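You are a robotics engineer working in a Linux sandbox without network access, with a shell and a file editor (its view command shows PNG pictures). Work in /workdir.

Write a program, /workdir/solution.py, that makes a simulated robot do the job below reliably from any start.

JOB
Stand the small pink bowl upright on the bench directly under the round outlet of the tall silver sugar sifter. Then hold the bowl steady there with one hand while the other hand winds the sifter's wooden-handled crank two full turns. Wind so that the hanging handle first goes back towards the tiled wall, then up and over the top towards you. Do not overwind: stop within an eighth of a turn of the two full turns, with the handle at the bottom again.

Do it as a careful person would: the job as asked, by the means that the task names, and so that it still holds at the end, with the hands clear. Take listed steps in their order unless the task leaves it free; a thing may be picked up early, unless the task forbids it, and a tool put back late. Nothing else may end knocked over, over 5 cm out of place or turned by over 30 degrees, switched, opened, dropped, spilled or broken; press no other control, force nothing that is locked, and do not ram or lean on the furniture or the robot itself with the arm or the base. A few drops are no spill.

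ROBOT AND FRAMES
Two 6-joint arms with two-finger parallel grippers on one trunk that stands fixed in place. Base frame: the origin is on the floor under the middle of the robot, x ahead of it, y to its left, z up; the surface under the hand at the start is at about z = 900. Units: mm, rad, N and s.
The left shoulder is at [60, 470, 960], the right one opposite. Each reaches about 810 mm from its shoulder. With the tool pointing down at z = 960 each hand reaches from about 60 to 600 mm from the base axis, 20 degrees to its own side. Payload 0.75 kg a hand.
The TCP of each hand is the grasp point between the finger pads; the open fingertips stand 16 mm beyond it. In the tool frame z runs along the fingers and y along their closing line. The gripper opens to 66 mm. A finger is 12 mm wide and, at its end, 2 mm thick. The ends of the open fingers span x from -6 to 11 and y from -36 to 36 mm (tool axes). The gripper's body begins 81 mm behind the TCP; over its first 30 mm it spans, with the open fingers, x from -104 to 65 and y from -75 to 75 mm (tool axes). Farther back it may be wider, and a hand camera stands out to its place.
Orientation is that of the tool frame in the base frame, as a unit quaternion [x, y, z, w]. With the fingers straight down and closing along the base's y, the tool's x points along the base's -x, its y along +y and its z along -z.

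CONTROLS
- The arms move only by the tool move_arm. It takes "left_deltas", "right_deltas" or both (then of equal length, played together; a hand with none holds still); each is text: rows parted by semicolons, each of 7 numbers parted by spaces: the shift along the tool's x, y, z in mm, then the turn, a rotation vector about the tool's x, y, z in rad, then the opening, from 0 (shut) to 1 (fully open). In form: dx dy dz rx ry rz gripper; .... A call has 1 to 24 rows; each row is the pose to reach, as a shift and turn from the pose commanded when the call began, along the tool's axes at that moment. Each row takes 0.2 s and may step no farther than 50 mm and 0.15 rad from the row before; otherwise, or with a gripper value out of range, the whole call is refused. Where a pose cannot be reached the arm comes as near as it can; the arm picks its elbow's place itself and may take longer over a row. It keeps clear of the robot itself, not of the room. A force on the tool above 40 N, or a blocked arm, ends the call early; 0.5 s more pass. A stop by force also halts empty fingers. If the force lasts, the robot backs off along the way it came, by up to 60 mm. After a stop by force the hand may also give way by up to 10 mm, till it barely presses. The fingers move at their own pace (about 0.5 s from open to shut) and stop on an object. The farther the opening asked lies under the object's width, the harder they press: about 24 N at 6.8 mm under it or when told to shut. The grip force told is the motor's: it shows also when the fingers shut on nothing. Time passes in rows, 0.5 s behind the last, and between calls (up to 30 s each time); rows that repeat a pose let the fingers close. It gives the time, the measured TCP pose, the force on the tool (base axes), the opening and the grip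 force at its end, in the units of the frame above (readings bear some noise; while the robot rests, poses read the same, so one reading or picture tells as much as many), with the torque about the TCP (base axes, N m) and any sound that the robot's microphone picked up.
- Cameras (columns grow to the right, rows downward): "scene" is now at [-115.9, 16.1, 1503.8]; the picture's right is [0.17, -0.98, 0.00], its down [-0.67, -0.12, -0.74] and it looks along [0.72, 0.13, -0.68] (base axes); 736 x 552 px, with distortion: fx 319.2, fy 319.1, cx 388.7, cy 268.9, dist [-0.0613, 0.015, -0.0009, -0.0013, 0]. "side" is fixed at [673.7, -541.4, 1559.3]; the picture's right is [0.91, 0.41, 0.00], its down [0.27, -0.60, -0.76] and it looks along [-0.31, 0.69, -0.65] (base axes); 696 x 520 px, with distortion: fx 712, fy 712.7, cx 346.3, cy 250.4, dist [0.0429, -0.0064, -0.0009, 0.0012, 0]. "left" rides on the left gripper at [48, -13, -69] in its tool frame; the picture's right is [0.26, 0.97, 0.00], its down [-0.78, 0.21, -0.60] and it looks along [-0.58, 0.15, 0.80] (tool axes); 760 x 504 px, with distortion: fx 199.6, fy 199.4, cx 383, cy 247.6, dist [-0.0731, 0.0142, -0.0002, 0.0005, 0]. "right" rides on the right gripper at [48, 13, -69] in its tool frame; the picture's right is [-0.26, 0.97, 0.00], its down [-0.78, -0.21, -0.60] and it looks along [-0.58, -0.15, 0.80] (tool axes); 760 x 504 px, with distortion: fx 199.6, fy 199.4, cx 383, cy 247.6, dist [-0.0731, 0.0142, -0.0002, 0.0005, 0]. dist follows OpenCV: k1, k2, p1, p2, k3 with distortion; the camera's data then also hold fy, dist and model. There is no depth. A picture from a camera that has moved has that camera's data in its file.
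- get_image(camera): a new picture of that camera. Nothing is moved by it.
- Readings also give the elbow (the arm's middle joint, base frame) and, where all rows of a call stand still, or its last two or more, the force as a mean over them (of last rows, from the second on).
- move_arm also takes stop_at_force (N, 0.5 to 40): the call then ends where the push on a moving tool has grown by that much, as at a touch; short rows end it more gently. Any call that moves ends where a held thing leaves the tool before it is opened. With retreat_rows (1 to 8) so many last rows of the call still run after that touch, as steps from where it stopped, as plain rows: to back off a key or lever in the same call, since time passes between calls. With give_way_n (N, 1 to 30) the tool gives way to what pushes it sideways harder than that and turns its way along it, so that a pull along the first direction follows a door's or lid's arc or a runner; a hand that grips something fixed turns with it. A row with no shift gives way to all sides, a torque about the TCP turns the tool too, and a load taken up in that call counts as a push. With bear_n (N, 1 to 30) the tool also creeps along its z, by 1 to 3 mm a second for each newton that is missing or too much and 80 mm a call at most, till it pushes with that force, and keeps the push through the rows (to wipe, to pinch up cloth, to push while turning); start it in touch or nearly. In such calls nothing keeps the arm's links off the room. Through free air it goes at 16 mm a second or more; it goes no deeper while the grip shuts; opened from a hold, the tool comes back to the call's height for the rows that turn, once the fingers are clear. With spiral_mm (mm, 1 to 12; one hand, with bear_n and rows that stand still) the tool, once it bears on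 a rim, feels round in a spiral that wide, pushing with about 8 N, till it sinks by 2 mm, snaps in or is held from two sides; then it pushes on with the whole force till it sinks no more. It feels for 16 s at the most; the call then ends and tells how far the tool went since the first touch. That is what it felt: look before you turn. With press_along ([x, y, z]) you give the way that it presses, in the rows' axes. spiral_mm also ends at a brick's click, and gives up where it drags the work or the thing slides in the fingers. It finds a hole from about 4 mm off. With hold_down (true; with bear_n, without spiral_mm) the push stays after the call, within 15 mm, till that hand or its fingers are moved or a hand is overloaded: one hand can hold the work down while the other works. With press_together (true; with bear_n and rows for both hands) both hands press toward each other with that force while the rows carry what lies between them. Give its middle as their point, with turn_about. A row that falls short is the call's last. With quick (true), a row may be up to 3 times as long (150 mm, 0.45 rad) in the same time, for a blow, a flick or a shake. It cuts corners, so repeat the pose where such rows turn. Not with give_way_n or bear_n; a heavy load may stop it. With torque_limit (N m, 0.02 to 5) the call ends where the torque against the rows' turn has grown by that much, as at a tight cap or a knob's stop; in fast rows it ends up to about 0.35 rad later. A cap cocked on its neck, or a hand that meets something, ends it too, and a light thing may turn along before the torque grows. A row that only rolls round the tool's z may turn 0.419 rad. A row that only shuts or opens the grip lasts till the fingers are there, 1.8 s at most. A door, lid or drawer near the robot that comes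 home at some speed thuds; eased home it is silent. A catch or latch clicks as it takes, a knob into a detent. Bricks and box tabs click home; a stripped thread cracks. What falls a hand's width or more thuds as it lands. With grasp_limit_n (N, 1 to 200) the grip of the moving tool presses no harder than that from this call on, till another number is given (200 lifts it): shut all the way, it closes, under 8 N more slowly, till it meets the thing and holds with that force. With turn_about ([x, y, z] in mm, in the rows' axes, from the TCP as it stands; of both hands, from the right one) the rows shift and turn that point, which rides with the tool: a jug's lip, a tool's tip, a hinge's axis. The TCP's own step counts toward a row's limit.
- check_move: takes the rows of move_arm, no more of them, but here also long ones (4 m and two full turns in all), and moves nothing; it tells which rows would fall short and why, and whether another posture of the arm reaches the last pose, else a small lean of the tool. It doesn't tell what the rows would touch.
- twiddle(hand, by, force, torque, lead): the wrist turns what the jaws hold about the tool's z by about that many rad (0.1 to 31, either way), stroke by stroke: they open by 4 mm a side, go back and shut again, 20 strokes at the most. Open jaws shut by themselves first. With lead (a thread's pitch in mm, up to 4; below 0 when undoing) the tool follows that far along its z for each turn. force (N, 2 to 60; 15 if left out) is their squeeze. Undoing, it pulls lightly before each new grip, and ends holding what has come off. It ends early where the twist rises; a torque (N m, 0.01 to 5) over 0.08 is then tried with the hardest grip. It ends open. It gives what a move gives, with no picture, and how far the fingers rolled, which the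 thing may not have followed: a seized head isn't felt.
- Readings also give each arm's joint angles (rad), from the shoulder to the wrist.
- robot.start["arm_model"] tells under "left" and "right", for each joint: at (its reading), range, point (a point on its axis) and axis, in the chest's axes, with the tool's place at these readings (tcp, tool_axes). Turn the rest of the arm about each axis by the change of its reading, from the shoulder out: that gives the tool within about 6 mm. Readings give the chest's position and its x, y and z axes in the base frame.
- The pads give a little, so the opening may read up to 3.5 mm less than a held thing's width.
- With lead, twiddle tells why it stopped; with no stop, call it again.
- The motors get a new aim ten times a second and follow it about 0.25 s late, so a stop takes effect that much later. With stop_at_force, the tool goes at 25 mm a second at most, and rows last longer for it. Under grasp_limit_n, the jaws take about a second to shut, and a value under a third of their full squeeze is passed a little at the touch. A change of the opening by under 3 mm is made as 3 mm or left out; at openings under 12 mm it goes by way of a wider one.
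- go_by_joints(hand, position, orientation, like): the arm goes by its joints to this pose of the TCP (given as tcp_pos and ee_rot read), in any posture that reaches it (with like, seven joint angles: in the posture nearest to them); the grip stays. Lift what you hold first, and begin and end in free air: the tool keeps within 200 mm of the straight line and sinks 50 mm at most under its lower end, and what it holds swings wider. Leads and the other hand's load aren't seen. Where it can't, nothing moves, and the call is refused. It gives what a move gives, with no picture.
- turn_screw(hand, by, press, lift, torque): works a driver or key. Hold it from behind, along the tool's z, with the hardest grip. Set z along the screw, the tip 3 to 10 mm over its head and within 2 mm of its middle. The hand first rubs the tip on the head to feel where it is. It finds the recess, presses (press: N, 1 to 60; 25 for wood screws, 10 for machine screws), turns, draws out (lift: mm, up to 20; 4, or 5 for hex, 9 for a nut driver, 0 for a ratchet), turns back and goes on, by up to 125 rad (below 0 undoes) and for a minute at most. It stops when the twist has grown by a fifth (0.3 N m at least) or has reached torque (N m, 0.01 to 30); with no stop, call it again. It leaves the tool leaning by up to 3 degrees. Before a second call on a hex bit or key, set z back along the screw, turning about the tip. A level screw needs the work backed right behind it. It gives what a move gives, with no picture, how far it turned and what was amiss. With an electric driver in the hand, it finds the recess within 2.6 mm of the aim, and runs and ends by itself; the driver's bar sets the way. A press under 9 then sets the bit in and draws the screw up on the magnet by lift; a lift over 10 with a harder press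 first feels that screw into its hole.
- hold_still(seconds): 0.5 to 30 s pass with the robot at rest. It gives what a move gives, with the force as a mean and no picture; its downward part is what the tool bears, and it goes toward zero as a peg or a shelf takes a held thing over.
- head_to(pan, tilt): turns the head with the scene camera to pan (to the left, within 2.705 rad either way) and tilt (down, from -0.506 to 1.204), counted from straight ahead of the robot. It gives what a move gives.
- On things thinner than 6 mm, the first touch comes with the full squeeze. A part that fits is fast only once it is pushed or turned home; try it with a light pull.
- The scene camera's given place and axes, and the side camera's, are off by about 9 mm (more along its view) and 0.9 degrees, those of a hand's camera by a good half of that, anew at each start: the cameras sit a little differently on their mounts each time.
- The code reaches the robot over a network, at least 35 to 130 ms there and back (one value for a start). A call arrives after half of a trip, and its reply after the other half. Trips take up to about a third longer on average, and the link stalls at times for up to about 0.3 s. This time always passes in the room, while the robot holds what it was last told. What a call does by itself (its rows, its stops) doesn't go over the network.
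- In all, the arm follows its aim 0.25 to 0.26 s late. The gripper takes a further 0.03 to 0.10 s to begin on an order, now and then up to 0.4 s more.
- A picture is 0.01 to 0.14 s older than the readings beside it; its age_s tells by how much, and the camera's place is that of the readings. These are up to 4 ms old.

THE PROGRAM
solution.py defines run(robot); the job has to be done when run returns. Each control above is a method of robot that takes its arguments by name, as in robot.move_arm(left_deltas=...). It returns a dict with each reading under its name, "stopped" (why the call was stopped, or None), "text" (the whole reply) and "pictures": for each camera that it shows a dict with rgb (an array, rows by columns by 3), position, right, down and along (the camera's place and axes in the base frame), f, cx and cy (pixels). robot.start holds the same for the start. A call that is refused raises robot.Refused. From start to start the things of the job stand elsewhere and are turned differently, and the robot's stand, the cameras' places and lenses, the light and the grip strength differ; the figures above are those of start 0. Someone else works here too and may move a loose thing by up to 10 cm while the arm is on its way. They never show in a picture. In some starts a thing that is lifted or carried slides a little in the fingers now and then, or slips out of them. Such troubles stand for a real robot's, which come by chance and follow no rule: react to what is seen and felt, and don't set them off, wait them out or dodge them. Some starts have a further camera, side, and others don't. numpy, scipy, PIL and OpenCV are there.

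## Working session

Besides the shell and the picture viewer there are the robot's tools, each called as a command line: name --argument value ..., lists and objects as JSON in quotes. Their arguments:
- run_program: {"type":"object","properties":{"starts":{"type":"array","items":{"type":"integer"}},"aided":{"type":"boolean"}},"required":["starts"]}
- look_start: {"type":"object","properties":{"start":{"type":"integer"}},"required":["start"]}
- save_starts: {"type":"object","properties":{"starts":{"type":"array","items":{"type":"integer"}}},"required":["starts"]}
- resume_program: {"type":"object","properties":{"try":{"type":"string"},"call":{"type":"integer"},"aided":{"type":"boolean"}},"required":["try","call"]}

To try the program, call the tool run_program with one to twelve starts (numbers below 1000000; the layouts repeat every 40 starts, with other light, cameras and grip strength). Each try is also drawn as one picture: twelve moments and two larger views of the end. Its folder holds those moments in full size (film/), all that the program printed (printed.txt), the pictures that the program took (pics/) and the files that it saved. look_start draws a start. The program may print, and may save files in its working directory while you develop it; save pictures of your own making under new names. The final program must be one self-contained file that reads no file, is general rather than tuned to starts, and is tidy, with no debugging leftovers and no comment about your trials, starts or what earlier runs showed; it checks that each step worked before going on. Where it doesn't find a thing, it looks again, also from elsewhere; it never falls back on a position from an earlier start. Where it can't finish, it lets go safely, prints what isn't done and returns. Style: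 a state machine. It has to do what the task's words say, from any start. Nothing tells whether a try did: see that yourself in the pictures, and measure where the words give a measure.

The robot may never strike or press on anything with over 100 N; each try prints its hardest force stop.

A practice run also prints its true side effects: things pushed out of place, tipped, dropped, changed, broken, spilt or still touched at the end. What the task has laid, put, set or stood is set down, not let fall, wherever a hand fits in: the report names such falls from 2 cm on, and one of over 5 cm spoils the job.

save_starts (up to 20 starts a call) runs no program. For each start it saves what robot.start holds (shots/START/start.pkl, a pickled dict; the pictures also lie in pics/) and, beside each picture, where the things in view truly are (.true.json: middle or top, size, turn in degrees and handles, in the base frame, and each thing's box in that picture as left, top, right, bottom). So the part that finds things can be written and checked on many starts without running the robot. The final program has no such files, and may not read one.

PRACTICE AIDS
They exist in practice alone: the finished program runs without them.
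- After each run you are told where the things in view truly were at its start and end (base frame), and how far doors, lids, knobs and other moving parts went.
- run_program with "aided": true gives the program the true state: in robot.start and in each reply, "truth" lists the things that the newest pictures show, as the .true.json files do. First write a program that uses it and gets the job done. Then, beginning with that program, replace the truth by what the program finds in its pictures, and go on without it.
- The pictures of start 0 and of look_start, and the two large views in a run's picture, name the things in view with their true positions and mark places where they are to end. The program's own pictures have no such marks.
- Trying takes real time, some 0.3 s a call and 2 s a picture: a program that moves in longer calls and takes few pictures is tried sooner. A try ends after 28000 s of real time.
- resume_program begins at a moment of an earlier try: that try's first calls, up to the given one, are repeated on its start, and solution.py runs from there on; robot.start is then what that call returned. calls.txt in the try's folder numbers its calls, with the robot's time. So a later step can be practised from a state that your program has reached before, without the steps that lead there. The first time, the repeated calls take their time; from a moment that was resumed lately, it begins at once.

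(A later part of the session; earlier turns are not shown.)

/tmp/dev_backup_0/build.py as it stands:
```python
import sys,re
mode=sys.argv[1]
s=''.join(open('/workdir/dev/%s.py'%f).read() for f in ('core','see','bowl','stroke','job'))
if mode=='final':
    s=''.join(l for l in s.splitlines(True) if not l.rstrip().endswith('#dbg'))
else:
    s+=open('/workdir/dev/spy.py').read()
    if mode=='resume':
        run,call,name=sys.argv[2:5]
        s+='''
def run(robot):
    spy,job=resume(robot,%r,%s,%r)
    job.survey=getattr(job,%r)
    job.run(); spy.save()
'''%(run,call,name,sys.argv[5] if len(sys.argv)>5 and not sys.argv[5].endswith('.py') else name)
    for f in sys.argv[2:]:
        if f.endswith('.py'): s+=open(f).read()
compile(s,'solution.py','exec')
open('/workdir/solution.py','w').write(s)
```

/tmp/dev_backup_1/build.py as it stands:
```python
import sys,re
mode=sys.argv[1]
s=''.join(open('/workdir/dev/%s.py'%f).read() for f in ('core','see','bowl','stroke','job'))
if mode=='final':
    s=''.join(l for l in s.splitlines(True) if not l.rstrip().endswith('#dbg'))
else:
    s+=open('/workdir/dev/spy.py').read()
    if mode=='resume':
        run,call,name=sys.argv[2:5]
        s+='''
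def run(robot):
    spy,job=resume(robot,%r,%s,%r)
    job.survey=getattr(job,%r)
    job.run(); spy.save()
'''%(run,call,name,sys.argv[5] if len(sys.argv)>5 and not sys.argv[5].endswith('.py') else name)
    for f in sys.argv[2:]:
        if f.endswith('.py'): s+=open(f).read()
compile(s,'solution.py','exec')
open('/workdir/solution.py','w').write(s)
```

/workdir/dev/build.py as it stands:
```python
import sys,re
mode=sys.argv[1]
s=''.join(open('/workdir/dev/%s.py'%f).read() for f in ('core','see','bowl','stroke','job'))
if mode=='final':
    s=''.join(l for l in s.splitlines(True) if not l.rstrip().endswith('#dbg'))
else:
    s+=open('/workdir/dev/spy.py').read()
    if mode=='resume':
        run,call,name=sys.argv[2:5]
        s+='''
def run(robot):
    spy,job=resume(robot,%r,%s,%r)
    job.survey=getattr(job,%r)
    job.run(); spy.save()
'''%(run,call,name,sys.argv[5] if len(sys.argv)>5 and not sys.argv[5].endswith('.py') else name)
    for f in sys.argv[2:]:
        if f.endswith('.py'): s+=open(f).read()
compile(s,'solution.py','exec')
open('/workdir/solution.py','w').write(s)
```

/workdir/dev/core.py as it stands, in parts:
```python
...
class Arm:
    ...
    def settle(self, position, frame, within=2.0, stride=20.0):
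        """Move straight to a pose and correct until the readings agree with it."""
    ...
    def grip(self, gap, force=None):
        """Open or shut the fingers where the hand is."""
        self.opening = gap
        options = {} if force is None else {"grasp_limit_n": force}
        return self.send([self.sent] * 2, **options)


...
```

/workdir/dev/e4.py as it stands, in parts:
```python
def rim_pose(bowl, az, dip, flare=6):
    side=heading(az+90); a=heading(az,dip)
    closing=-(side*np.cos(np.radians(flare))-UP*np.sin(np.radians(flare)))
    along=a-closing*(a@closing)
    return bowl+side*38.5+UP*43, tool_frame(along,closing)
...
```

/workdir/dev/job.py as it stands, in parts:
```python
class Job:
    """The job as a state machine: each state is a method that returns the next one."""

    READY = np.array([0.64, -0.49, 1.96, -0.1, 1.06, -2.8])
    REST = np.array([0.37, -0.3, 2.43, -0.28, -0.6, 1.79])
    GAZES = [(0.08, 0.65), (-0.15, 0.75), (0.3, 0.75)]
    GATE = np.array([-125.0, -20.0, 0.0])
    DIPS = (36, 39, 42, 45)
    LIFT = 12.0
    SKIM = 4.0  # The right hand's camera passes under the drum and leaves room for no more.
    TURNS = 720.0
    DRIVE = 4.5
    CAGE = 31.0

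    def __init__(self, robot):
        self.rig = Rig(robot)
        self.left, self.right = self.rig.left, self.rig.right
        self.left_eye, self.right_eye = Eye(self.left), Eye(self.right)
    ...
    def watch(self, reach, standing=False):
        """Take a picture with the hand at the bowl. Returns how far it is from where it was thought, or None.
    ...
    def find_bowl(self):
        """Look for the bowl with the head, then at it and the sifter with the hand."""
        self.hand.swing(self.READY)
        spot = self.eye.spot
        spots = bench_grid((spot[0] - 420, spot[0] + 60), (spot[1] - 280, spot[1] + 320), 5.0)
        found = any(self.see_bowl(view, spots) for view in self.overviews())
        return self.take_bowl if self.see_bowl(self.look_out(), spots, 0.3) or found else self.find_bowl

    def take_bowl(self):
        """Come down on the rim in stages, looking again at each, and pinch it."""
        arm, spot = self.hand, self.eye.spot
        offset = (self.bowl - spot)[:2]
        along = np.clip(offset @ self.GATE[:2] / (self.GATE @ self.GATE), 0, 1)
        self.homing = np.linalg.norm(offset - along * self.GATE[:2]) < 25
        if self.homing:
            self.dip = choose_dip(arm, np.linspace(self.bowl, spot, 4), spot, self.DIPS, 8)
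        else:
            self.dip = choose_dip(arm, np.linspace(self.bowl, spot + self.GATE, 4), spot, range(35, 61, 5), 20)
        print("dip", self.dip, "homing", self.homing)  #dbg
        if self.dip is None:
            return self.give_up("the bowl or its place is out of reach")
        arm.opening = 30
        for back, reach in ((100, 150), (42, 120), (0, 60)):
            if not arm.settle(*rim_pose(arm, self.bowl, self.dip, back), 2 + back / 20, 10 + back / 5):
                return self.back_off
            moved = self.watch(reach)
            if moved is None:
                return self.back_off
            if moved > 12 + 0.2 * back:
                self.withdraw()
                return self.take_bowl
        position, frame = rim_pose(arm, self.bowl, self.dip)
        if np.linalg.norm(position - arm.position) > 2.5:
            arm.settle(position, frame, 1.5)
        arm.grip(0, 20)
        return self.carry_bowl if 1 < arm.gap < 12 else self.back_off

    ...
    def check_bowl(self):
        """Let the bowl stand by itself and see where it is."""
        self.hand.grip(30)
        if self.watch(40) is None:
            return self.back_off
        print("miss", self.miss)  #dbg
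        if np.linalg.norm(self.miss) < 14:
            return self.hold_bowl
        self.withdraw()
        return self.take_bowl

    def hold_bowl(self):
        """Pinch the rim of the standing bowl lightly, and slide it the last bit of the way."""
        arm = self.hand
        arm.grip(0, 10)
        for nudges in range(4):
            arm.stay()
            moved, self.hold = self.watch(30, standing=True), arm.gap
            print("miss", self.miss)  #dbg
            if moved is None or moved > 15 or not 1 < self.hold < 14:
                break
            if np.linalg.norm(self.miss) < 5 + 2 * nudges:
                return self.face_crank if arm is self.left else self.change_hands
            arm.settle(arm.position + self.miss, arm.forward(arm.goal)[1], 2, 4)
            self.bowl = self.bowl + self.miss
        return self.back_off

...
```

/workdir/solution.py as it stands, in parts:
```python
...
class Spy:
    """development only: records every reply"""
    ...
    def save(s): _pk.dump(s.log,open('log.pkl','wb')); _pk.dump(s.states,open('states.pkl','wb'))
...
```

```bash
cd /workdir; cat dev/spy.py; diff dev_backup_5/job.py dev/job.py; diff dev_backup_5/core.py dev/core.py; cat runs/043_start1103/dev.txt | cut -c1-200 | head -120
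```

```text
import pickle as _pk, os as _os, time as _time
np.set_printoptions(precision=1, suppress=True, linewidth=220)
VERBOSE=False; TRUE={}; SPY=[None]
class Spy:
    """development only: records every reply"""
    def __init__(s, robot):
        s.r=robot; s.start=robot.start; s.Refused=robot.Refused; s.log=[('start',{}, {k:v for k,v in robot.start.items() if k!='pictures'})]
        SPY[0]=s; TRUE.update(things(robot.start)); s.states={}
    def __getattr__(s, name):
        def f(**k):
            r=getattr(s.r,name)(**k); d={a:b for a,b in r.items() if a!='pictures'}
            d['cams']={c:{a:b for a,b in p.items() if a!='rgb'} for c,p in r.get('pictures',{}).items()}
            s.log.append((name,k,d)); TRUE.update(things(r))
            if r.get('stopped'): print('   STOP call',len(s.log)-1,r['stopped'][:150])
            return r
        return f
    def save(s): _pk.dump(s.log,open('log.pkl','wb')); _pk.dump(s.states,open('states.pkl','wb'))
def things(r):
    return {a['name']:a for a in r.get('truth',[]) or []}
def _n(): return len(SPY[0].log)-1
def _true(name,key): return TRUE.get(name,{}).get(key)
def _paint(view,sets,tag):
    im=np.clip(view.rgb[:,:,::-1]*(200/view.white),0,255).astype(np.uint8)
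    f='ov_%03d.jpg'%_n()
    if _os.path.exists(f): im=cv2.imread(f)
    for pts,c in sets:
        for u,v in view.project(pts.mean(1)): cv2.circle(im,(int(round(u)),int(round(v))),1,c,-1)
    cv2.imwrite(f,im)
def _plain(o): return {k:v for k,v in o.__dict__.items() if k not in ('rig','arm','left','right','left_eye','right_eye','stroke','hand','eye','eyes','view','layers') and not callable(v)}
def note_state(job,state):
    if state.__name__!='wind': print('== %s  call %d t=%.0f'%(state.__name__,_n(),job.rig.now['time_s']))
    import copy
    SPY[0].states[(_n(),state.__name__)]=copy.deepcopy({k:(None if o is None else _plain(o)) for k,o in (('job',job),('left',job.left),('right',job.right),('left_eye',job.left_eye),('right_eye',job.right_eye),('stroke',job.stroke))})
    SPY[0].save()
def note_sifter(eye,seen,lean,angle,clearness,z):
    if clearness==0: return
    S=_true('sugar sifter stand','top'); view=eye.view
    poses=sifter_poses(seen,angle,lean); pts=placed(outline(view,[SIFTER,CRANK],poses),poses); _paint(view,[(pts,(0,255,0))],'s')
    SPY[0].states[(_n(),'sifterview')]=dict(position=view.position,axes=view.axes,prior=eye.spot,found=seen,lean=lean,angle=angle,true=_true('sugar sifter crank','now'))
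    eye.note='%s z %s %s clear %.2f n %d spot %s'%(eye.arm.side[0],np.round(z[:3]),np.degrees(z[3:]),clearness,len(pts),np.round(eye.spot if S is None else eye.spot-np.array(S)))
    if eye.arm.side=='left': print('  %d'%_n(),eye.note)
def note_crank(job,angle):
    eye=job.right_eye
    print('  %d'%_n(),getattr(eye,'note',''),'angle',None if angle is None else '%.0f score %.2f'%(angle,eye.crank_scores([angle])[0]),'(true %s)'%_true('sugar sifter crank','now'))
def note_bowl(job,view,foot,axes,clearness,pink):
    B=_true('small bowl','centre'); poses=[(axes,foot)]; _paint(view,[(placed(outline(view,[BOWL],poses),poses),(255,255,0))],'b')
    c=foot+axes[:,2]*56-28*UP; SPY[0].states[(_n(),'bowlview')]=dict(position=view.position,axes=view.axes,prior=job.bowl,found=c,true=B,tilt=_true('small bowl','tilt'))
    print('  %d bowl %s tilt %.0f clear %.2f pink %.2f | tilt %s err %s | gap %.1f'%(_n(),np.round(c),np.degrees(np.arccos(axes[2,2])),clearness,pink,_true('small bowl','tilt'),None if B is None else np.round(c-np.array(B)),job.left.gap))
def note_go(arm,a):
    if VERBOSE and arm.side=='right' and a[2]<0.9: print('          go %d goal'%_n(),np.round(arm.goal*1000),'err',np.round((arm.angles-arm.goal)*1000),'lead %.0f bias %.0f way %.0f'%(1000*(a-arm.goal)[1],1000*arm.bias,arm.way[1]),'f',np.round(arm.rig.now['right_force']))
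def note_wind(job):
    arm=job.right; p=job.stroke.point(job.angle-job.laps); R=arm.frame; loc=R.T@(p-arm.position); ax=R.T@LEFT; k=-loc[0]/ax[0]
    print('       phase %.0f lag %.0f open %.0f gap %.1f | handle y %.0f side %.1f depth %.1f | f %s q %s'%(job.phase,job.phase+job.laps-job.angle,arm.opening,arm.gap,p[1]-job.stroke.spot[1]+k,loc[1],-(loc[2]+k*ax[2]),np.round(job.rig.now['right_force']),np.round(arm.angles*100)))
def resume(robot, run, call, name):
    """development only: the Job at a moment of an earlier try"""
    log=_pk.load(open('/workdir/runs/%s/log.pkl'%run,'rb'))[:call+1]; now={}
    for n,k,d in log: now.update(d); TRUE.update(things(d))
    now.update({k:v for k,v in robot.start.items() if v is not None and k!='pictures'})
    now['pictures']=_pk.load(open('/workdir/shots/0/start.pkl','rb'))['pictures']; now['arm_model']=log[0][2]['arm_model']
    spy=Spy(robot); spy.start=now; spy.log=list(log); job=Job(spy)
    st=_pk.load(open('/workdir/runs/%s/states.pkl'%run,'rb'))[(call,name)]
    for k,o in (('job',job),('left',job.left),('right',job.right),('left_eye',job.left_eye),('right_eye',job.right_eye)): o.__dict__.update(st[k])
    if st['stroke'] is not None: job.stroke=Stroke(job.right,st['stroke']['spot']); job.stroke.__dict__.update(st['stroke'])
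    return spy,job
import builtins as _bi
def print(*a):
    with open('dev.txt','a') as f: _bi.print(*a,file=f)
    if str(a[0]).startswith('Not done'): _bi.print(*a)
50c50
<     def see_bowl(self, view, spots, least=0.22):
---
>     def see_bowl(self, view, spots, least=0.22, play=1.0):
52c52
<         foot, axes, clearness, pink = search_bowl(view, spots)
---
>         foot, axes, clearness, pink = search_bowl(view, spots, play)
59,60c59,63
<     def watch(self, reach):
<         """Take a picture with the hand at the bowl. Returns how far it is from where it was thought, or None."""
---
>     def watch(self, reach, standing=False):
>         """Take a picture with the hand at the bowl. Returns how far it is from where it was thought, or None.
> 
>         Shut fingers hide half of the rim; to know that the bowl is `standing` on the bench makes up for that.
>         """
64c67,70
<         return np.linalg.norm(self.bowl - before) if self.see_bowl(view, spots) else None
---
>         if standing:
>             spots[:, 2] = self.eye.seen[2] + 0.5
>         found = self.see_bowl(view, spots, play=0.1 if standing else 1.0)
>         return np.linalg.norm(self.bowl - before) if found else None
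127,128c133
<             position, frame = rim_pose(arm, self.bowl, self.dip)
<             if not arm.settle(position - back * frame[:, 2], frame, 2 + back / 20, 10 + back / 5):
---
>             if not arm.settle(*rim_pose(arm, self.bowl, self.dip, back), 2 + back / 20, 10 + back / 5):
140c145
<         return self.carry_bowl if arm.gap < 12 else self.back_off
---
>         return self.carry_bowl if 1 < arm.gap < 12 else self.back_off
212c217,218
<             moved, self.hold = self.watch(30), arm.gap
---
>             arm.stay()
>             moved, self.hold = self.watch(30, standing=True), arm.gap
237a238,242
>     def stay(self):
>         """Keep the hand where it is, without the lead that would let the joints creep on."""
>         self.goal, self.way, self.trim = self.angles, np.zeros(6), np.zeros(3)
>         return self.send([self.pose(self.aim(self.goal))])
> 
== survey  call 0 t=0
scene sifter [687.6  62.5 896.5] 0.44416260719299316
== find_bowl  call 12 t=15
  15 bowl [546.  63. 925.] tilt 2 clear 0.47 pink 0.73 | tilt 0 err [-6. -7. -3.] | gap 66.0
  17 l z [11. 19.  8.] [-1.1  2.1  1.8] clear 0.48 n 687 spot [-2. -8. -4.]
  17 bowl [563.  70. 928.] tilt 2 clear 0.58 pink 0.77 | tilt 0 err [11. -0.  0.] | gap 66.0
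== take_bowl  call 17 t=22
dip 36 homing True
  19 l z [-1. -1. -3.] [-0.   1.4 -0.1] clear 0.52 n 442 spot [5. 3. 6.]
  19 bowl [564.  68. 926.] tilt 2 clear 0.60 pink 0.85 | tilt 0 err [12. -2. -2.] | gap 29.9
  21 l z [ 0. -1. -3.] [ 0.4  0.2 -0.2] clear 0.53 n 286 spot [6. 4. 7.]
  21 bowl [561.  70. 930.] tilt 1 clear 0.61 pink 0.84 | tilt 0 err [9. 0. 2.] | gap 29.9
  23 l z [ 1. -1. -3.] [ 0.3 -1.2  0.1] clear 0.75 n 194 spot [6. 4. 7.]
  23 bowl [558.  70. 930.] tilt 1 clear 0.63 pink 0.74 | tilt 0 err [ 6. -0.  2.] | gap 29.9
== carry_bowl  call 24 t=36
  27 l z [ 1.  0. -2.] [-0.  -0.7 -0.1] clear 0.56 n 278 spot [4. 3. 4.]
  27 bowl [564.  69. 943.] tilt 5 clear 0.47 pink 0.66 | tilt 3 err [ 3. -1.  5.] | gap 9.9
  29 l z [ 2. -2.  1.] [ 0.3 -0.4  0.2] clear 0.55 n 419 spot [3. 3. 4.]
  29 bowl [649.  71. 938.] tilt 2 clear 0.42 pink 0.81 | tilt 7 err [ 3. -2.  3.] | gap 9.7
  31 l z [ 0. -3.  0.] [ 0.1 -0.4  0.5] clear 0.51 n 391 spot [5. 2. 4.]
  31 bowl [700.  72. 938.] tilt 3 clear 0.42 pink 0.82 | tilt 7 err [ 4. -1.  2.] | gap 9.7
   STOP call 32 stopped in row 1 (left hand): the force on the tool passed its limit at 40 N (the readings are from after the stop); the commanded pose is now the mea
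   STOP call 33 stopped in row 1 (left hand): the force on the tool passed its limit at 40 N (the readings are from after the stop); the commanded pose is now the mea
   STOP call 35 stopped in row 1 (left hand): the force on the tool passed its limit at 40 N (the readings are from after the stop); the commanded pose is now the mea
   STOP call 37 stopped in row 1 (left hand): the force on the tool passed its limit at 40 N (the readings are from after the stop); the commanded pose is now the mea
  40 l z [ 0. -0.  0.] [-0.2 -0.5  0.2] clear 0.53 n 407 spot [5. 1. 3.]
  40 bowl [697.  69. 943.] tilt 4 clear 0.45 pink 0.83 | tilt 8 err [ 5. -0.  1.] | gap 9.7
== check_bowl  call 42 t=60
  44 l z [-0. -1. -0.] [ 0.  -0.3  0.3] clear 0.56 n 404 spot [5. 1. 3.]
  44 bowl [703.  72. 930.] tilt 2 clear 0.62 pink 0.80 | tilt 0 err [7. 1. 2.] | gap 29.7
miss [-7.1 -1.5  0. ]
== hold_bowl  call 44 t=62
  47 l z [0. 0. 0.] [ 0.4 -0.1 -0.1] clear 0.53 n 416 spot [5. 1. 3.]
  47 bowl [699.  67. 931.] tilt 0 clear 0.32 pink 0.76 | tilt 0 err [5. 1. 3.] | gap 0.0
miss [-3.9  4.5 -0. ]
== back_off  call 47 t=67
  51 l z [ 0.  0. -1.] [-0.  -0.1  0.4] clear 0.51 n 383 spot [5. 1. 3.]
  51 bowl [702.  67. 931.] tilt 5 clear 0.60 pink 0.81 | tilt 0 err [8. 1. 3.] | gap 29.9
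== take_bowl  call 51 t=73
dip 36 homing True
  53 l z [-0.  1. -1.] [-0.1  0.   0.2] clear 0.55 n 471 spot [5. 0. 3.]
  53 bowl [701.  66. 928.] tilt 2 clear 0.63 pink 0.86 | tilt 0 err [ 7.  0. -0.] | gap 29.9
  55 l z [ 1. -0.  1.] [ 0.1 -0.1 -0.2] clear 0.55 n 426 spot [5. 0. 2.]
  55 bowl [700.  66. 930.] tilt 1 clear 0.63 pink 0.85 | tilt 0 err [ 6. -0.  2.] | gap 29.9
  58 l z [-1. -4.  0.] [ 0.4 -0.2  1.2] clear 0.57 n 329 spot [5. 0. 2.]
  58 bowl [701.  67. 929.] tilt 2 clear 0.61 pink 0.72 | tilt 0 err [7. 1. 1.] | gap 29.9
== carry_bowl  call 59 t=88
  62 l z [0. 0. 0.] [-0.1 -0.2  0.1] clear 0.52 n 389 spot [6. 0. 2.]
  62 bowl [710.  77. 937.] tilt 3 clear 0.27 pink 0.52 | tilt 12 err [9. 6. 5.] | gap 7.8
   STOP call 63 stopped in row 2 (left hand): the force on the tool passed its limit at 40 N (the readings are from after the stop); the commanded pose is now the mea
   STOP call 64 stopped in row 1 (left hand): the force on the tool passed its limit at 40 N (the readings are from after the stop); the commanded pose is now the mea
   STOP call 65 stopped in row 2 (left hand): the held thing left the tool; the commanded pose is now the measured one
== back_off  call 65 t=96
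  69 l z [ 0.  1. -1.] [-0.  -0.1  0.4] clear 0.47 n 269 spot [6. 0. 2.]
  69 bowl [708.  64. 929.] tilt 4 clear 0.61 pink 0.82 | tilt 0 err [7. 2. 1.] | gap 29.9
== take_bowl  call 69 t=100
dip 36 homing True
  71 l z [0. 1. 0.] [ 0.1 -0.  -0.2] clear 0.49 n 459 spot [6. 0. 1.]
  71 bowl [709.  62. 927.] tilt 3 clear 0.63 pink 0.85 | tilt 0 err [ 8.  0. -1.] | gap 29.9
  73 l z [ 0.  0. -0.] [-0.2  0.  -0.3] clear 0.54 n 419 spot [6. 1. 1.]
  73 bowl [708.  63. 928.] tilt 2 clear 0.63 pink 0.83 | tilt 0 err [7. 1. 0.] | gap 29.9
  78 l z [-0. -1. -1.] [ 0.3  0.  -0.1] clear 0.51 n 375 spot [6. 1. 1.]
  78 bowl [708.  63. 927.] tilt 2 clear 0.64 pink 0.68 | tilt 0 err [ 7.  1. -1.] | gap 29.9
== carry_bowl  call 83 t=119
== back_off  call 87 t=125
  91 l z [ 0. -0.  1.] [-0.1  0.2 -0.6] clear 0.60 n 405 spot [6. 1. 1.]
  91 bowl [687.  75. 922.] tilt 3 clear 0.32 pink 0.56 | tilt 67 err [ -3.   2. -12.] | gap 30.4
== take_bowl  call 91 t=128
dip 36 homing True
  94 l z [ 1.  1. -0.] [-0.2 -0.   0.3] clear 0.58 n 512 spot [6. 0. 1.]
  94 bowl [686.  78. 929.] tilt 6 clear 0.51 pink 0.68 | tilt 67 err [-4.  5. -5.] | gap 30.4
  96 l z [ 1.  1. -1.] [-0.2 -0.  -0.1] clear 0.57 n 476 spot [6. 0. 1.]
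  96 bowl [686.  77. 931.] tilt 4 clear 0.39 pink 0.54 | tilt 67 err [-4.  4. -3.] | gap 30.4
  99 l z [-1. -0.  0.] [-0.2 -0.4 -0. ] clear 0.55 n 365 spot [6. 0. 1.]
  99 bowl [696.  77. 932.] tilt 4 clear 0.33 pink 0.43 | tilt 59 err [-1.  1. -3.] | gap 30.4
== carry_bowl  call 101 t=147
  104 l z [-0. -3.  1.] [ 0.4 -0.3  0.9] clear 0.43 n 378 spot [6. 1. 1.]
  104 bowl [709.  69. 958.] tilt 9 clear 0.37 pink 0.37 | tilt 41 err [-5. -7.  9.] | gap 4.1
== check_bowl  call 107 t=153
  109 l z [1. 2. 1.] [-0.  -0.  -0.2] clear 0.42 n 283 spot [6. 1. 1.]
  109 bowl [727.  77. 932.] tilt 3 clear 0.35 pink 0.56 | tilt 29 err [ 4.  3. -4.] | gap 30.1
miss [-30.4  -5.8  -0. ]
== take_bowl  call 111 t=160
dip None homing False
== let_go  call 111 t=160
Not done: the bowl or its place is out of reach. The crank has gone 0 of 720 degrees.
```

```bash
cd /workdir; rm -rf dev_backup_6; mkdir dev_backup_6; cp dev/{core,see,bowl,stroke,job,spy}.py dev_backup_6/
python - <<'E'
p='/workdir/dev/job.py'; s=open(p).read()
def rep(a,b):
    global s
    assert s.count(a)==1,(a,s.count(a)); s=s.replace(a,b)
rep('''    LIFT = 12.0
''','''    NEAR = 14.0
    SHALLOW = 6.0
    LIFT = 12.0
''')
rep('''        arm.opening = 30
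        for back, reach in ((100, 150), (42, 120), (0, 60)):
''','''        arm.opening, in_place = 30, np.linalg.norm(self.miss) < self.NEAR
        for back, reach in ((100, 150), (42, 120), (self.SHALLOW if in_place else 0, 60)):
''')
rep('''                return self.take_bowl
        position, frame = rim_pose(arm, self.bowl, self.dip)
''','''                return self.take_bowl
        if in_place:
            return self.hold_bowl
        position, frame = rim_pose(arm, self.bowl, self.dip)
''')
rep('''        if np.linalg.norm(self.miss) < 14:
            return self.hold_bowl
''','''        if np.linalg.norm(self.miss) < self.NEAR:
            return self.hold_bowl
''')
rep('''        arm.grip(0, 10)
        for nudges in range(4):
''','''        arm.grip(0, 10)
        if arm.gap <= 1:
            arm.grip(30)
            arm.settle(*rim_pose(arm, self.bowl, self.dip, self.SHALLOW), 2, 4)
            arm.grip(0, 10)
        for nudges in range(4):
''')
open(p,'w').write(s)
E
python dev/build.py dev; cat dev/st.py dev/misses.py dev/stops.py; grep -n "rim_pose" runs/042_start1103/*.py 2>/dev/null | head; ls runs/042_start1103 | head -20
```

```text
import sys,glob,re,os
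short={'survey':'S','find_bowl':'FB','take_bowl':'TB','back_off':'BACK','carry_bowl':'C','check_bowl':'ck','hold_bowl':'H','face_crank':'F','find_crank':'fc','take_handle':'th','reseat':'rs','leave_handle':'lh','leave_crank':'lh','turn_hub':'HUB','let_go':'END'}
for d in sorted(glob.glob('/workdir/runs/%s*'%sys.argv[1]),key=lambda d:int(d.split('start')[1])):
    f=d+'/dev.txt' if os.path.exists(d+'/dev.txt') else d+'/printed.txt'
    out=[]
    for l in open(f):
        m=re.match(r'== (\w+)  call (\d+)',l)
        if m: out.append(short.get(m[1],m[1])+(m[2] if m[1] in('back_off','take_bowl','face_crank','leave_crank') else ''))
        elif 'STOP' in l: out.append('[STOP %s]'%l.split('hand):')[-1][:28].strip())
        elif 'REFUSED' in l or 'Not done' in l: out.append('[%s]'%l.strip()[:120])
    print(os.path.basename(d),' '.join(out))
import sys,glob,pickle,re,numpy as np
np.set_printoptions(precision=0,suppress=True,linewidth=200)
F=[];P=[]
for run in sys.argv[1:]:
  for d in sorted(glob.glob('/workdir/runs/%s*'%run)):
    try: log=pickle.load(open(d+'/log.pkl','rb'))
    except Exception: continue
    T={};R={}
    for i,(n,k,r) in enumerate(log):
        T.update({t['name']:t for t in r.get('truth',[]) or []})
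        if 'small bowl' in T and 'sugar sifter stand' in T: R[i]=((np.array(T['sugar sifter stand']['top'])-T['small bowl']['centre'])[:2],T['small bowl'].get('tilt',0))
    if not R: continue
    out=[];state=None
    for l in open(d+'/dev.txt'):
        if l.startswith('=='): state=l.split()[1]
        m=re.match(r'\s+(\d+) bowl .*clear ([\d.]+).*gap ([\d.]+)',l)
        if m: c=int(m.group(1)); cl=float(m.group(2)); g=float(m.group(3))
        if l.startswith('miss'):
            v=np.array(l[l.index('[')+1:l.index(']')].split(),float)[:2]
            e=v-R[c][0]
            if np.linalg.norm(v)<30:
                out.append('%s true%s err%s t%.0f c%.2f g%.0f'%(state[0].upper(),R[c][0],e,R[c][1],cl,g)); (F if state=='check_bowl' else P).append(e)
    print(d.split('/')[-1],' | '.join(out),'END',R[len(log)-1][0])
for n,A in(('free',F),('pinched',P)):
    A=np.array(A); np.set_printoptions(precision=1); print(n,len(A),A.mean(0),A.std(0),np.linalg.norm(A,axis=1).max())
import sys,glob,pickle,numpy as np
np.set_printoptions(precision=2,suppress=True,linewidth=200)
for d in sorted(glob.glob('/workdir/runs/%s*'%sys.argv[1])):
    log=pickle.load(open(d+'/log.pkl','rb')); now={}
    for i,(n,k,r) in enumerate(log):
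        prev=dict(now); now.update(r)
        if r.get('stopped') and 'force' in r['stopped']:
            h=k.get('hand') or ('left' if 'left_deltas' in k else 'right'); J=[0,1,3,4,5,6]
            print(d.split('/')[-1],i,n,h,r['stopped'][:110])
            print('    from',np.array(prev[h+'_joint angles'])[J],prev[h+'_tcp_pos'],prev[h+'_force'])
            print('    to  ',np.array(k.get('like',[0]*7))[J],np.round(k.get('position',[0])))
            print('    at  ',np.array(now[h+'_joint angles'])[J],now[h+'_tcp_pos'],now[h+'_force'])
627:def rim_pose(arm, foot, dip, back=0.0):
667:        poses = [rim_pose(arm, foot, dip) for foot in feet]
875:        self.hand.settle(*rim_pose(self.hand, place, 25), 10, 30)
933:            if not arm.settle(*rim_pose(arm, self.bowl, self.dip, back), 2 + back / 20, 10 + back / 5):
948:        position, frame = rim_pose(arm, self.bowl, self.dip, back)
992:            if not arm.settle(place, rim_pose(arm, self.bowl + shift, self.dip)[1], 3, 12):
calls.txt
dev.txt
film.png
log.pkl
ov_015.jpg
ov_017.jpg
ov_019.jpg
ov_021.jpg
ov_023.jpg
ov_027.jpg
ov_029.jpg
ov_031.jpg
ov_033.jpg
ov_036.jpg
ov_046.jpg
ov_060.jpg
ov_061.jpg
ov_063.jpg
ov_069.jpg
ov_073.jpg
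```

```bash
cd /workdir; ls runs/042_start1103/*.py; sed -n 925,1040p runs/042_start1103/*.py; python dev/misses.py 043 | cut -c1-260
```

```text
runs/042_start1103/solution.py
            self.dip = choose_dip(arm, np.linspace(self.bowl, spot, 4), spot, self.DIPS, 8)
        else:
            self.dip = choose_dip(arm, np.linspace(self.bowl, spot + self.GATE, 4), spot, range(35, 61, 5), 20)
        print("dip", self.dip, "homing", self.homing)  #dbg
        if self.dip is None:
            return self.give_up("the bowl or its place is out of reach")
        arm.opening = 30
        for back, reach in ((100, 150), (42, 120), (0, 60)):
            if not arm.settle(*rim_pose(arm, self.bowl, self.dip, back), 2 + back / 20, 10 + back / 5):
                return self.back_off
            moved = self.watch(reach)
            if moved is None:
                return self.back_off
            if moved > 12 + 0.2 * back:
                self.withdraw()
                return self.take_bowl
        return self.carry_bowl if self.pinch_rim(20) else self.back_off

    def pinch_rim(self, force, back=0):
        """Bring the open fingers on to the rim where it was last seen, or `back` mm less deep, and shut them."""
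        arm = self.hand
        if arm.opening == 0:
            arm.grip(30)
        position, frame = rim_pose(arm, self.bowl, self.dip, back)
        if np.linalg.norm(position - arm.position) > 2.5:
            arm.settle(position, frame, 1.5)
        arm.grip(0, force)
        return 1 < arm.gap < 12

    def withdraw(self):
        """Open the hand at the bowl and draw it off the rim."""
        arm = self.hand
        if arm.opening == 0:
            arm.grip(30)
        position, frame = arm.position, arm.frame
        if position[2] > BENCH + BOWL_HEIGHT + 45:
            return
        if self.resting:
            arm.bend(-0.15)
            self.hover(1)
        else:
            arm.line(position - 60 * frame[:, 2], frame, 12)
            arm.go(arm.goal)

    def retire(self):
        """Take the withdrawn hand well away from the bowl and the sifter."""
        arm = self.hand
        if self.resting:
            self.hover(2.5)
        else:
            arm.line(arm.position + [-70, 30 * np.sign(arm.shoulder[1]), 55], arm.frame)

    def back_off(self):
        """After a mishap: get clear of the bowl and look for it anew."""
        self.withdraw()
        if self.watch(150) is not None:
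            return self.take_bowl
        self.retire()
        return self.find_bowl

    def carry_bowl(self):
        """Carry the bowl just above the bench, to the gate before the sifter or from there under the outlet."""
        arm = self.hand
        lift = self.SKIM if self.homing and arm is self.right else self.LIFT
        shift = lift * UP
        for _ in range(10):
            place = arm.position + shift
            if not arm.settle(place, rim_pose(arm, self.bowl + shift, self.dip)[1], 3, 12):
                return self.back_off
            self.bowl = self.bowl + shift
            moved = self.watch(30)
            if moved is None or moved > 15:
                break
            rest = self.miss + (0 if self.homing else self.GATE)
            if np.linalg.norm(rest) < (3 if self.homing else 10):
                break
            shift = rest * min(1, 80 / np.linalg.norm(rest)) + (place - arm.position) * UP
        drop = np.clip(self.bowl[2] - self.eye.seen[2], lift / 3, lift * 1.5)
        if not arm.settle(arm.position - (drop - 1) * UP, arm.forward(arm.goal)[1], 2, 4):
            return self.back_off
        self.bowl = self.bowl - drop * UP
        return self.check_bowl

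    def check_bowl(self):
        """Let the bowl stand by itself and see where it is."""
        self.hand.grip(30)
        if self.watch(40) is None:
            return self.back_off
        print("miss", self.miss)  #dbg
        if np.linalg.norm(self.miss) < 14:
            return self.hold_bowl
        self.withdraw()
        return self.take_bowl

    def hold_bowl(self):
        """Pinch the rim of the standing bowl lightly, and slide it the last bit of the way.

        Only the fingertips take it: deeper in, they would span a chord of the rim and slowly squeeze it out.
        """
        arm = self.hand
        for back in (8, 12, 15):
            self.pinch_rim(10, back)
            print("   hold back %d gap %.1f call %d" % (back, arm.gap, _n()))  #dbg
            if arm.gap < 5:
                break
        for nudges in range(4):
            moved, self.hold = self.watch(30, standing=True), arm.gap
            print("miss", self.miss)  #dbg
            if moved is None or moved > 15 or not 1 < self.hold < 14:
                break
            if np.linalg.norm(self.miss) < 5 + 2 * nudges:
                return self.face_crank if arm is self.left else self.change_hands
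            arm.settle(arm.position + self.miss, arm.forward(arm.goal)[1], 2, 4)
            self.bowl = self.bowl + self.miss
        return self.back_off

043_start1003 C true[-6.  3.] err[-2. -0.] t0 c0.63 g30 | H true[1. 5.] err[-1.  3.] t3 c0.38 g4 | H true[-2. -4.] err[-2.  1.] t4 c0.38 g4 END [-1. -5.]
043_start1005 C true[-4.  0.] err[-2. -0.] t0 c0.60 g30 | H true[ 3. -1.] err[-2.  5.] t6 c0.35 g4 END [-1.  2.]
043_start1027 C true[ 4. -9.] err[-3.  4.] t0 c0.56 g30 | H true[ 5. -3.] err[-1.  1.] t1 c0.33 g3 END [ 2. -4.]
043_start1043 C true[-2. -4.] err[-1. -1.] t0 c0.60 g30 | H true[-2. -4.] err[-0.  1.] t0 c0.34 g1 | C true[-4. -4.] err[-1. -0.] t0 c0.68 g30 | H true[ 5. -6.] err[-2.  3.] t5 c0.40 g5 END [ 5. -9.]
043_start1048 C true[-1. -1.] err[-3.  1.] t0 c0.59 g30 | H true[-7.  2.] err[-2.  0.] t1 c0.36 g7 | H true[2. 0.] err[-1. -0.] t1 c0.32 g7 | C true[-5.  2.] err[-1.  1.] t0 c0.64 g30 | H true[-6.  2.] err[0. 1.] t2 c0.37 g5 | H true[-2. -2.] err[-1.  2.] t2 c
043_start1076 C true[-8.  3.] err[-1. -0.] t0 c0.69 g30 | H true[-8.  7.] err[-1.  1.] t0 c0.41 g4 | H true[1. 0.] err[-1. -0.] t1 c0.40 g3 END [ 1. -1.]
043_start1103 C true[-6. -1.] err[-1. -0.] t0 c0.62 g30 | H true[-4.  4.] err[0. 0.] t0 c0.32 g0 END [-49.   3.]
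043_start1111 C true[-5. -4.] err[1. 2.] t0 c0.60 g66 | H true[ 1. -1.] err[-1.  2.] t2 c0.56 g66 END [-1.  0.]
free 10 [-1.3  0.7] [1.1 1.6] 5.3535035257296695
pinched 14 [-0.9  1.4] [0.7 1.4] 5.220153254455275
```

```bash
cd /workdir; sed -i 's/SHALLOW = 6.0/SHALLOW = 8.0/' dev/job.py
python dev/build.py dev
cat >> solution.py <<'E'

class Drill(Job):
    """development only: goes through both recoveries of the hold, and leaves out the winding"""
    count=0
    def face_crank(self):
        self.count+=1
        if self.count==1: return self.back_off
        if self.count==2:
            arm=self.hand; arm.grip(30); self.watch(40); arm.settle(*rim_pose(arm,self.bowl,self.dip,32),2,8); return self.check_bowl
        return self.let_go
def run(robot):
    spy=Spy(robot); Drill(spy).run(); spy.save()
E
python -c "import ast;ast.parse(open('/workdir/solution.py').read())"
```

```text
(no output)
```

run_program --starts '[1103,1003,1043,1020,1033,1063,1011,1008]' --aided true

```text
start 1103: the program ran to its end; ended at 99 s after 79 calls; force stops 2, the hardest at 40 N; side effects: none; picture: runs/044_start1103/film.png
truly, at the start (base frame, mm): small bowl middle [552.0, 70.0, 928.0], turned 147.0 degrees; sugar sifter stand top [690.0, 70.0, 900.0], turned 180.0 degrees; sugar sifter crank middle [690.0, -15.0, 1033.0], turned to 0.0 degrees (shut 0.0, open 360.0); poppy seed tin lid middle [490.0, 620.0, 1010.0], turned -90.0 degrees; poppy seed tin middle [490.0, 620.0, 950.0], turned -90.0 degrees; bread roll middle [460.0, 900.0, 917.0]; egg wash bowl middle [490.0, -150.0, 920.0], turned 180.0 degrees; jam filler lever middle [658.0, 747.0, 1108.0], turned to -0.0 degrees (shut 0.0, open 45.0); chilled pie in its tin middle [612.0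, -150.0, 915.0], turned 180.0 degrees
truly, at the end (base frame, mm): small bowl middle [691.0, 70.0, 928.0], turned 164.0 degrees; sugar sifter stand top [690.0, 70.0, 900.0], turned 180.0 degrees; sugar sifter crank middle [690.0, -15.0, 1033.0], turned to 0.0 degrees (shut 0.0, open 360.0); plum pastry middle [469.0, 260.0, 915.0]; egg wash bowl middle [490.0, -150.0, 920.0], turned 180.0 degrees; poppy seed mill crank middle [690.0, 395.0, 1033.0], turned to 0.0 degrees (shut 0.0, open 360.0); chilled pie in its tin middle [612.0, -150.0, 915.0], turned 180.0 degrees; rolling pin middle [630.0, -450.0, 928.0], turned -90.0 degrees; small steel bowl middle [690.0, 480.0, 930.0], turned 180.0 degrees; glazing brush middle [785.0, -160.0, 906.0], turned -90.0 degrees; nozzle drawer middle [481.0, -350.0, 697.0], slid to 0.0 (shut 0.0, open 370.0); dough ball middle [810.0, -330.0, 919.0]; dough ball middle [810.0, -450.0, 920.0]
truly, parts that move: sugar sifter crank turns from 0 (shut) to 360 (open) degrees: 0 at the start, 0 to 0 on the way, 0 at the end; jam filler lever turns from 0 (shut) to 45 (open) degrees: -0 at the start, -0 to -0 on the way, -0 at the end; poppy seed mill crank turns from 0 (shut) to 360 (open) degrees: 0 at the start, 0 to 0 on the way, 0 at the end; nozzle drawer slides from 0 (shut) to 370 (open) mm: 0 at the start, 0 to 0 on the way, 0 at the end

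start 1003: the program ran to its end; ended at 127 s after 103 calls; force stops 0; side effects: none; picture: runs/044_start1003/film.png
truly, at the start (base frame, mm): small bowl middle [605.0, 58.0, 928.0], turned 4.0 degrees; sugar sifter stand top [690.0, 70.0, 900.0], turned 180.0 degrees; sugar sifter crank middle [690.0, -15.0, 1033.0], turned to 0.0 degrees (shut 0.0, open 360.0); egg wash bowl middle [490.0, -150.0, 920.0], turned 180.0 degrees; plum pastry middle [469.0, 260.0, 915.0]; chilled pie in its tin middle [612.0, -150.0, 915.0], turned 180.0 degrees
truly, at the end (base frame, mm): small bowl middle [689.0, 72.0, 928.0], turned 24.0 degrees; sugar sifter stand top [690.0, 70.0, 900.0], turned 180.0 degrees; sugar sifter crank middle [690.0, -15.0, 1033.0], turned to 0.0 degrees (shut 0.0, open 360.0); plum pastry middle [469.0, 260.0, 915.0]; egg wash bowl middle [490.0, -150.0, 920.0], turned 180.0 degrees; poppy seed mill crank middle [690.0, 395.0, 1033.0], turned to 0.0 degrees (shut 0.0, open 360.0); chilled pie in its tin middle [612.0, -150.0, 915.0], turned 180.0 degrees; rolling pin middle [630.0, -450.0, 928.0], turned -90.0 degrees; small steel bowl middle [690.0, 480.0, 930.0], turned 180.0 degrees; glazing brush middle [785.0, -160.0, 906.0], turned -90.0 degrees; nozzle drawer middle [481.0, -350.0, 697.0], slid to 0.0 (shut 0.0, open 370.0); dough ball middle [810.0, -330.0, 919.0]
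truly, parts that move: sugar sifter crank turns from 0 (shut) to 360 (open) degrees: 0 at the start, 0 to 0 on the way, 0 at the end; poppy seed mill crank turns from 0 (shut) to 360 (open) degrees: 0 at the start, 0 to 0 on the way, 0 at the end; nozzle drawer slides from 0 (shut) to 370 (open) mm: 0 at the start, 0 to 0 on the way, 0 at the end

start 1043: the program ran to its end; ended at 104 s after 84 calls; force stops 0; side effects: none; picture: runs/044_start1043/film.png
truly, at the start (base frame, mm): small bowl middle [605.0, 58.0, 928.0], turned 4.0 degrees; sugar sifter stand top [690.0, 70.0, 900.0], turned -180.0 degrees; sugar sifter crank middle [690.0, -15.0, 1033.0], turned to 0.0 degrees (shut 0.0, open 360.0); egg wash bowl middle [490.0, -150.0, 920.0], turned 180.0 degrees; plum pastry middle [469.0, 260.0, 915.0]; chilled pie in its tin middle [612.0, -150.0, 915.0], turned 180.0 degrees
truly, at the end (base frame, mm): small bowl middle [688.0, 70.0, 928.0], turned 2.0 degrees; sugar sifter stand top [690.0, 70.0, 900.0], turned -180.0 degrees; sugar sifter crank middle [690.0, -15.0, 1033.0], turned to 0.0 degrees (shut 0.0, open 360.0); plum pastry middle [469.0, 260.0, 915.0]; egg wash bowl middle [490.0, -150.0, 920.0], turned 180.0 degrees; poppy seed mill crank middle [690.0, 395.0, 1033.0], turned to 0.0 degrees (shut 0.0, open 360.0); chilled pie in its tin middle [612.0, -150.0, 915.0], turned 180.0 degrees; rolling pin middle [630.0, -450.0, 928.0], turned -90.0 degrees; small steel bowl middle [690.0, 480.0, 930.0], turned 180.0 degrees; glazing brush middle [785.0, -160.0, 906.0], turned -90.0 degrees; nozzle drawer middle [481.0, -350.0, 697.0], slid to 0.0 (shut 0.0, open 370.0); dough ball middle [810.0, -330.0, 919.0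]
truly, parts that move: sugar sifter crank turns from 0 (shut) to 360 (open) degrees: 0 at the start, 0 to 0 on the way, 0 at the end; poppy seed mill crank turns from 0 (shut) to 360 (open) degrees: 0 at the start, 0 to 0 on the way, 0 at the end; nozzle drawer slides from 0 (shut) to 370 (open) mm: 0 at the start, 0 to 0 on the way, 0 at the end

start 1020: the program ran to its end; ended at 165 s after 137 calls; force stops 0; side effects: none; picture: runs/044_start1020/film.png
truly, at the start (base frame, mm): small bowl middle [602.0, 29.0, 928.0], turned -127.0 degrees; sugar sifter stand top [690.0, 70.0, 900.0], turned 180.0 degrees; sugar sifter crank middle [690.0, -15.0, 1033.0], turned to 0.0 degrees (shut 0.0, open 360.0); plum pastry middle [469.0, 260.0, 915.0]; egg wash bowl middle [490.0, -150.0, 920.0], turned 180.0 degrees; chilled pie in its tin middle [612.0, -150.0, 915.0], turned 180.0 degrees
truly, at the end (base frame, mm): small bowl middle [689.0, 70.0, 928.0], turned -84.0 degrees; sugar sifter stand top [690.0, 70.0, 900.0], turned 180.0 degrees; sugar sifter crank middle [690.0, -15.0, 1033.0], turned to 0.0 degrees (shut 0.0, open 360.0); plum pastry middle [469.0, 260.0, 915.0]; egg wash bowl middle [490.0, -150.0, 920.0], turned 180.0 degrees; poppy seed mill crank middle [690.0, 395.0, 1033.0], turned to 0.0 degrees (shut 0.0, open 360.0); chilled pie in its tin middle [612.0, -150.0, 915.0], turned 180.0 degrees; rolling pin middle [630.0, -450.0, 928.0], turned -90.0 degrees; small steel bowl middle [690.0, 480.0, 930.0], turned 180.0 degrees; glazing brush middle [785.0, -160.0, 906.0], turned -90.0 degrees; dough ball middle [810.0, -330.0, 919.0]; nozzle drawer middle [481.0, -350.0, 697.0], slid to 0.0 (shut 0.0,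 open 370.0)
truly, parts that move: sugar sifter crank turns from 0 (shut) to 360 (open) degrees: 0 at the start, 0 to 0 on the way, 0 at the end; poppy seed mill crank turns from 0 (shut) to 360 (open) degrees: 0 at the start, 0 to 0 on the way, 0 at the end; nozzle drawer slides from 0 (shut) to 370 (open) mm: 0 at the start, 0 to 0 on the way, 0 at the end

start 1033: the program ran to its end; ended at 93 s after 74 calls; force stops 0; side effects: none; picture: runs/044_start1033/film.png
truly, at the start (base frame, mm): small bowl middle [580.0, 74.0, 928.0], turned -139.0 degrees; sugar sifter stand top [690.0, 70.0, 900.0], turned 180.0 degrees; sugar sifter crank middle [690.0, -15.0, 1033.0], turned to 0.0 degrees (shut 0.0, open 360.0); egg wash bowl middle [490.0, -150.0, 920.0], turned 180.0 degrees; plum pastry middle [469.0, 260.0, 915.0]; chilled pie in its tin middle [612.0, -150.0, 915.0], turned 180.0 degrees
truly, at the end (base frame, mm): small bowl middle [694.0, 71.0, 928.0], turned -133.0 degrees; sugar sifter stand top [690.0, 70.0, 900.0], turned 180.0 degrees; sugar sifter crank middle [690.0, -15.0, 1033.0], turned to 0.0 degrees (shut 0.0, open 360.0); plum pastry middle [469.0, 260.0, 915.0]; egg wash bowl middle [490.0, -150.0, 920.0], turned 180.0 degrees; poppy seed mill crank middle [690.0, 395.0, 1033.0], turned to 0.0 degrees (shut 0.0, open 360.0); chilled pie in its tin middle [612.0, -150.0, 915.0], turned 180.0 degrees; rolling pin middle [630.0, -450.0, 928.0], turned -90.0 degrees; small steel bowl middle [690.0, 480.0, 930.0], turned 180.0 degrees; glazing brush middle [785.0, -160.0, 906.0], turned -90.0 degrees; nozzle drawer middle [481.0, -350.0, 697.0], slid to 0.0 (shut 0.0, open 370.0); dough ball middle [810.0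, -330.0, 919.0]
truly, parts that move: sugar sifter crank turns from 0 (shut) to 360 (open) degrees: 0 at the start, 0 to 0 on the way, 0 at the end; poppy seed mill crank turns from 0 (shut) to 360 (open) degrees: 0 at the start, 0 to 0 on the way, 0 at the end; nozzle drawer slides from 0 (shut) to 370 (open) mm: 0 at the start, 0 to 0 on the way, 0 at the end

start 1063: the program ran to its end; ended at 105 s after 87 calls; force stops 2, the hardest at 40 N; side effects: none; picture: runs/044_start1063/film.png
truly, at the start (base frame, mm): small bowl middle [552.0, 70.0, 928.0], turned 147.0 degrees; sugar sifter stand top [690.0, 70.0, 900.0], turned -180.0 degrees; sugar sifter crank middle [690.0, -15.0, 1033.0], turned to 0.0 degrees (shut 0.0, open 360.0); egg wash bowl middle [490.0, -150.0, 920.0], turned 180.0 degrees; plum pastry middle [469.0, 260.0, 915.0]; chilled pie in its tin middle [612.0, -150.0, 915.0], turned 180.0 degrees
truly, at the end (base frame, mm): small bowl middle [692.0, 70.0, 928.0], turned 162.0 degrees; sugar sifter stand top [690.0, 70.0, 900.0], turned -180.0 degrees; sugar sifter crank middle [690.0, -15.0, 1033.0], turned to 0.0 degrees (shut 0.0, open 360.0); plum pastry middle [469.0, 260.0, 915.0]; egg wash bowl middle [490.0, -150.0, 920.0], turned 180.0 degrees; poppy seed mill crank middle [690.0, 395.0, 1033.0], turned to 0.0 degrees (shut 0.0, open 360.0); chilled pie in its tin middle [612.0, -150.0, 915.0], turned 180.0 degrees; rolling pin middle [630.0, -450.0, 928.0], turned -90.0 degrees; small steel bowl middle [690.0, 480.0, 930.0], turned 180.0 degrees; glazing brush middle [785.0, -160.0, 906.0], turned -90.0 degrees; dough ball middle [810.0, -330.0, 919.0]; nozzle drawer middle [481.0, -350.0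, 697.0], slid to 0.0 (shut 0.0, open 370.0); dough ball middle [810.0, -450.0, 920.0]
truly, parts that move: sugar sifter crank turns from 0 (shut) to 360 (open) degrees: 0 at the start, 0 to 0 on the way, 0 at the end; poppy seed mill crank turns from 0 (shut) to 360 (open) degrees: 0 at the start, 0 to 0 on the way, 0 at the end; nozzle drawer slides from 0 (shut) to 370 (open) mm: 0 at the start, 0 to 0 on the way, 0 at the end

start 1011: the program ran to its end; ended at 126 s after 107 calls; force stops 0; side effects: none; picture: runs/044_start1011/film.png
truly, at the start (base frame, mm): small bowl middle [404.0, 3.0, 928.0], turned 76.0 degrees; sugar sifter stand top [640.0, 70.0, 900.0], turned 180.0 degrees; sugar sifter crank middle [640.0, -15.0, 1033.0], turned to 0.0 degrees (shut 0.0, open 360.0); egg wash bowl middle [440.0, -150.0, 920.0], turned 180.0 degrees; plum pastry middle [419.0, 260.0, 915.0]; chilled pie in its tin middle [562.0, -150.0, 915.0], turned 180.0 degrees
truly, at the end (base frame, mm): small bowl middle [644.0, 69.0, 928.0], turned 88.0 degrees; sugar sifter stand top [640.0, 70.0, 900.0], turned 180.0 degrees; sugar sifter crank middle [640.0, -15.0, 1033.0], turned to 0.0 degrees (shut 0.0, open 360.0); plum pastry middle [419.0, 260.0, 915.0]; egg wash bowl middle [440.0, -150.0, 920.0], turned 180.0 degrees; poppy seed mill crank middle [640.0, 395.0, 1033.0], turned to 0.0 degrees (shut 0.0, open 360.0); chilled pie in its tin middle [562.0, -150.0, 915.0], turned 180.0 degrees; rolling pin middle [580.0, -450.0, 928.0], turned -90.0 degrees; small steel bowl middle [640.0, 480.0, 930.0], turned 180.0 degrees; dough ball middle [760.0, -330.0, 919.0]; glazing brush middle [735.0, -160.0, 906.0], turned -90.0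 degrees; nozzle drawer middle [431.0, -350.0, 697.0], slid to 0.0 (shut 0.0, open 370.0); dough ball middle [760.0, -450.0, 920.0]
truly, parts that move: sugar sifter crank turns from 0 (shut) to 360 (open) degrees: 0 at the start, 0 to 0 on the way, 0 at the end; poppy seed mill crank turns from 0 (shut) to 360 (open) degrees: 0 at the start, 0 to 0 on the way, 0 at the end; nozzle drawer slides from 0 (shut) to 370 (open) mm: 0 at the start, 0 to 0 on the way, 0 at the end

start 1008: the program ran to its end; ended at 126 s after 110 calls; force stops 0; side effects: none; picture: runs/044_start1008/film.png
truly, at the start (base frame, mm): small bowl middle [380.0, 189.0, 928.0], turned 65.0 degrees; sugar sifter stand top [640.0, 120.0, 900.0], turned 180.0 degrees; sugar sifter crank middle [640.0, 35.0, 1033.0], turned to 0.0 degrees (shut 0.0, open 360.0); egg wash bowl middle [440.0, -100.0, 920.0], turned 180.0 degrees; plum pastry middle [419.0, 310.0, 915.0]; chilled pie in its tin middle [562.0, -100.0, 915.0], turned 180.0 degrees; poppy seed mill crank middle [640.0, 445.0, 1033.0], turned to 0.0 degrees (shut 0.0, open 360.0)
truly, at the end (base frame, mm): small bowl middle [640.0, 121.0, 928.0], turned 94.0 degrees; sugar sifter stand top [640.0, 120.0, 900.0], turned 180.0 degrees; sugar sifter crank middle [640.0, 35.0, 1033.0], turned to 0.0 degrees (shut 0.0, open 360.0); plum pastry middle [419.0, 310.0, 915.0]; rolling pin middle [580.0, -400.0, 928.0], turned -90.0 degrees; egg wash bowl middle [440.0, -100.0, 920.0], turned 180.0 degrees; poppy seed mill crank middle [640.0, 445.0, 1033.0], turned to 0.0 degrees (shut 0.0, open 360.0); chilled pie in its tin middle [562.0, -100.0, 915.0], turned 180.0 degrees; dough ball middle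 [760.0, -280.0, 919.0]; small steel bowl middle [640.0, 530.0, 930.0], turned 180.0 degrees; dough ball middle [760.0, -400.0, 920.0]; glazing brush middle [735.0, -110.0, 906.0], turned -90.0 degrees; nozzle drawer middle [431.0, -300.0, 697.0], slid to 0.0 (shut 0.0, open 370.0); baking tray middle [790.0, -400.0, 908.0], turned -90.0 degrees; dough ball middle [760.0, -520.0, 919.0]
truly, parts that move: sugar sifter crank turns from 0 (shut) to 360 (open) degrees: 0 at the start, 0 to 0 on the way, 0 at the end; poppy seed mill crank turns from 0 (shut) to 360 (open) degrees: 0 at the start, 0 to 0 on the way, 0 at the end; nozzle drawer slides from 0 (shut) to 370 (open) mm: 0 at the start, 0 to 0 on the way, 0 at the end
```

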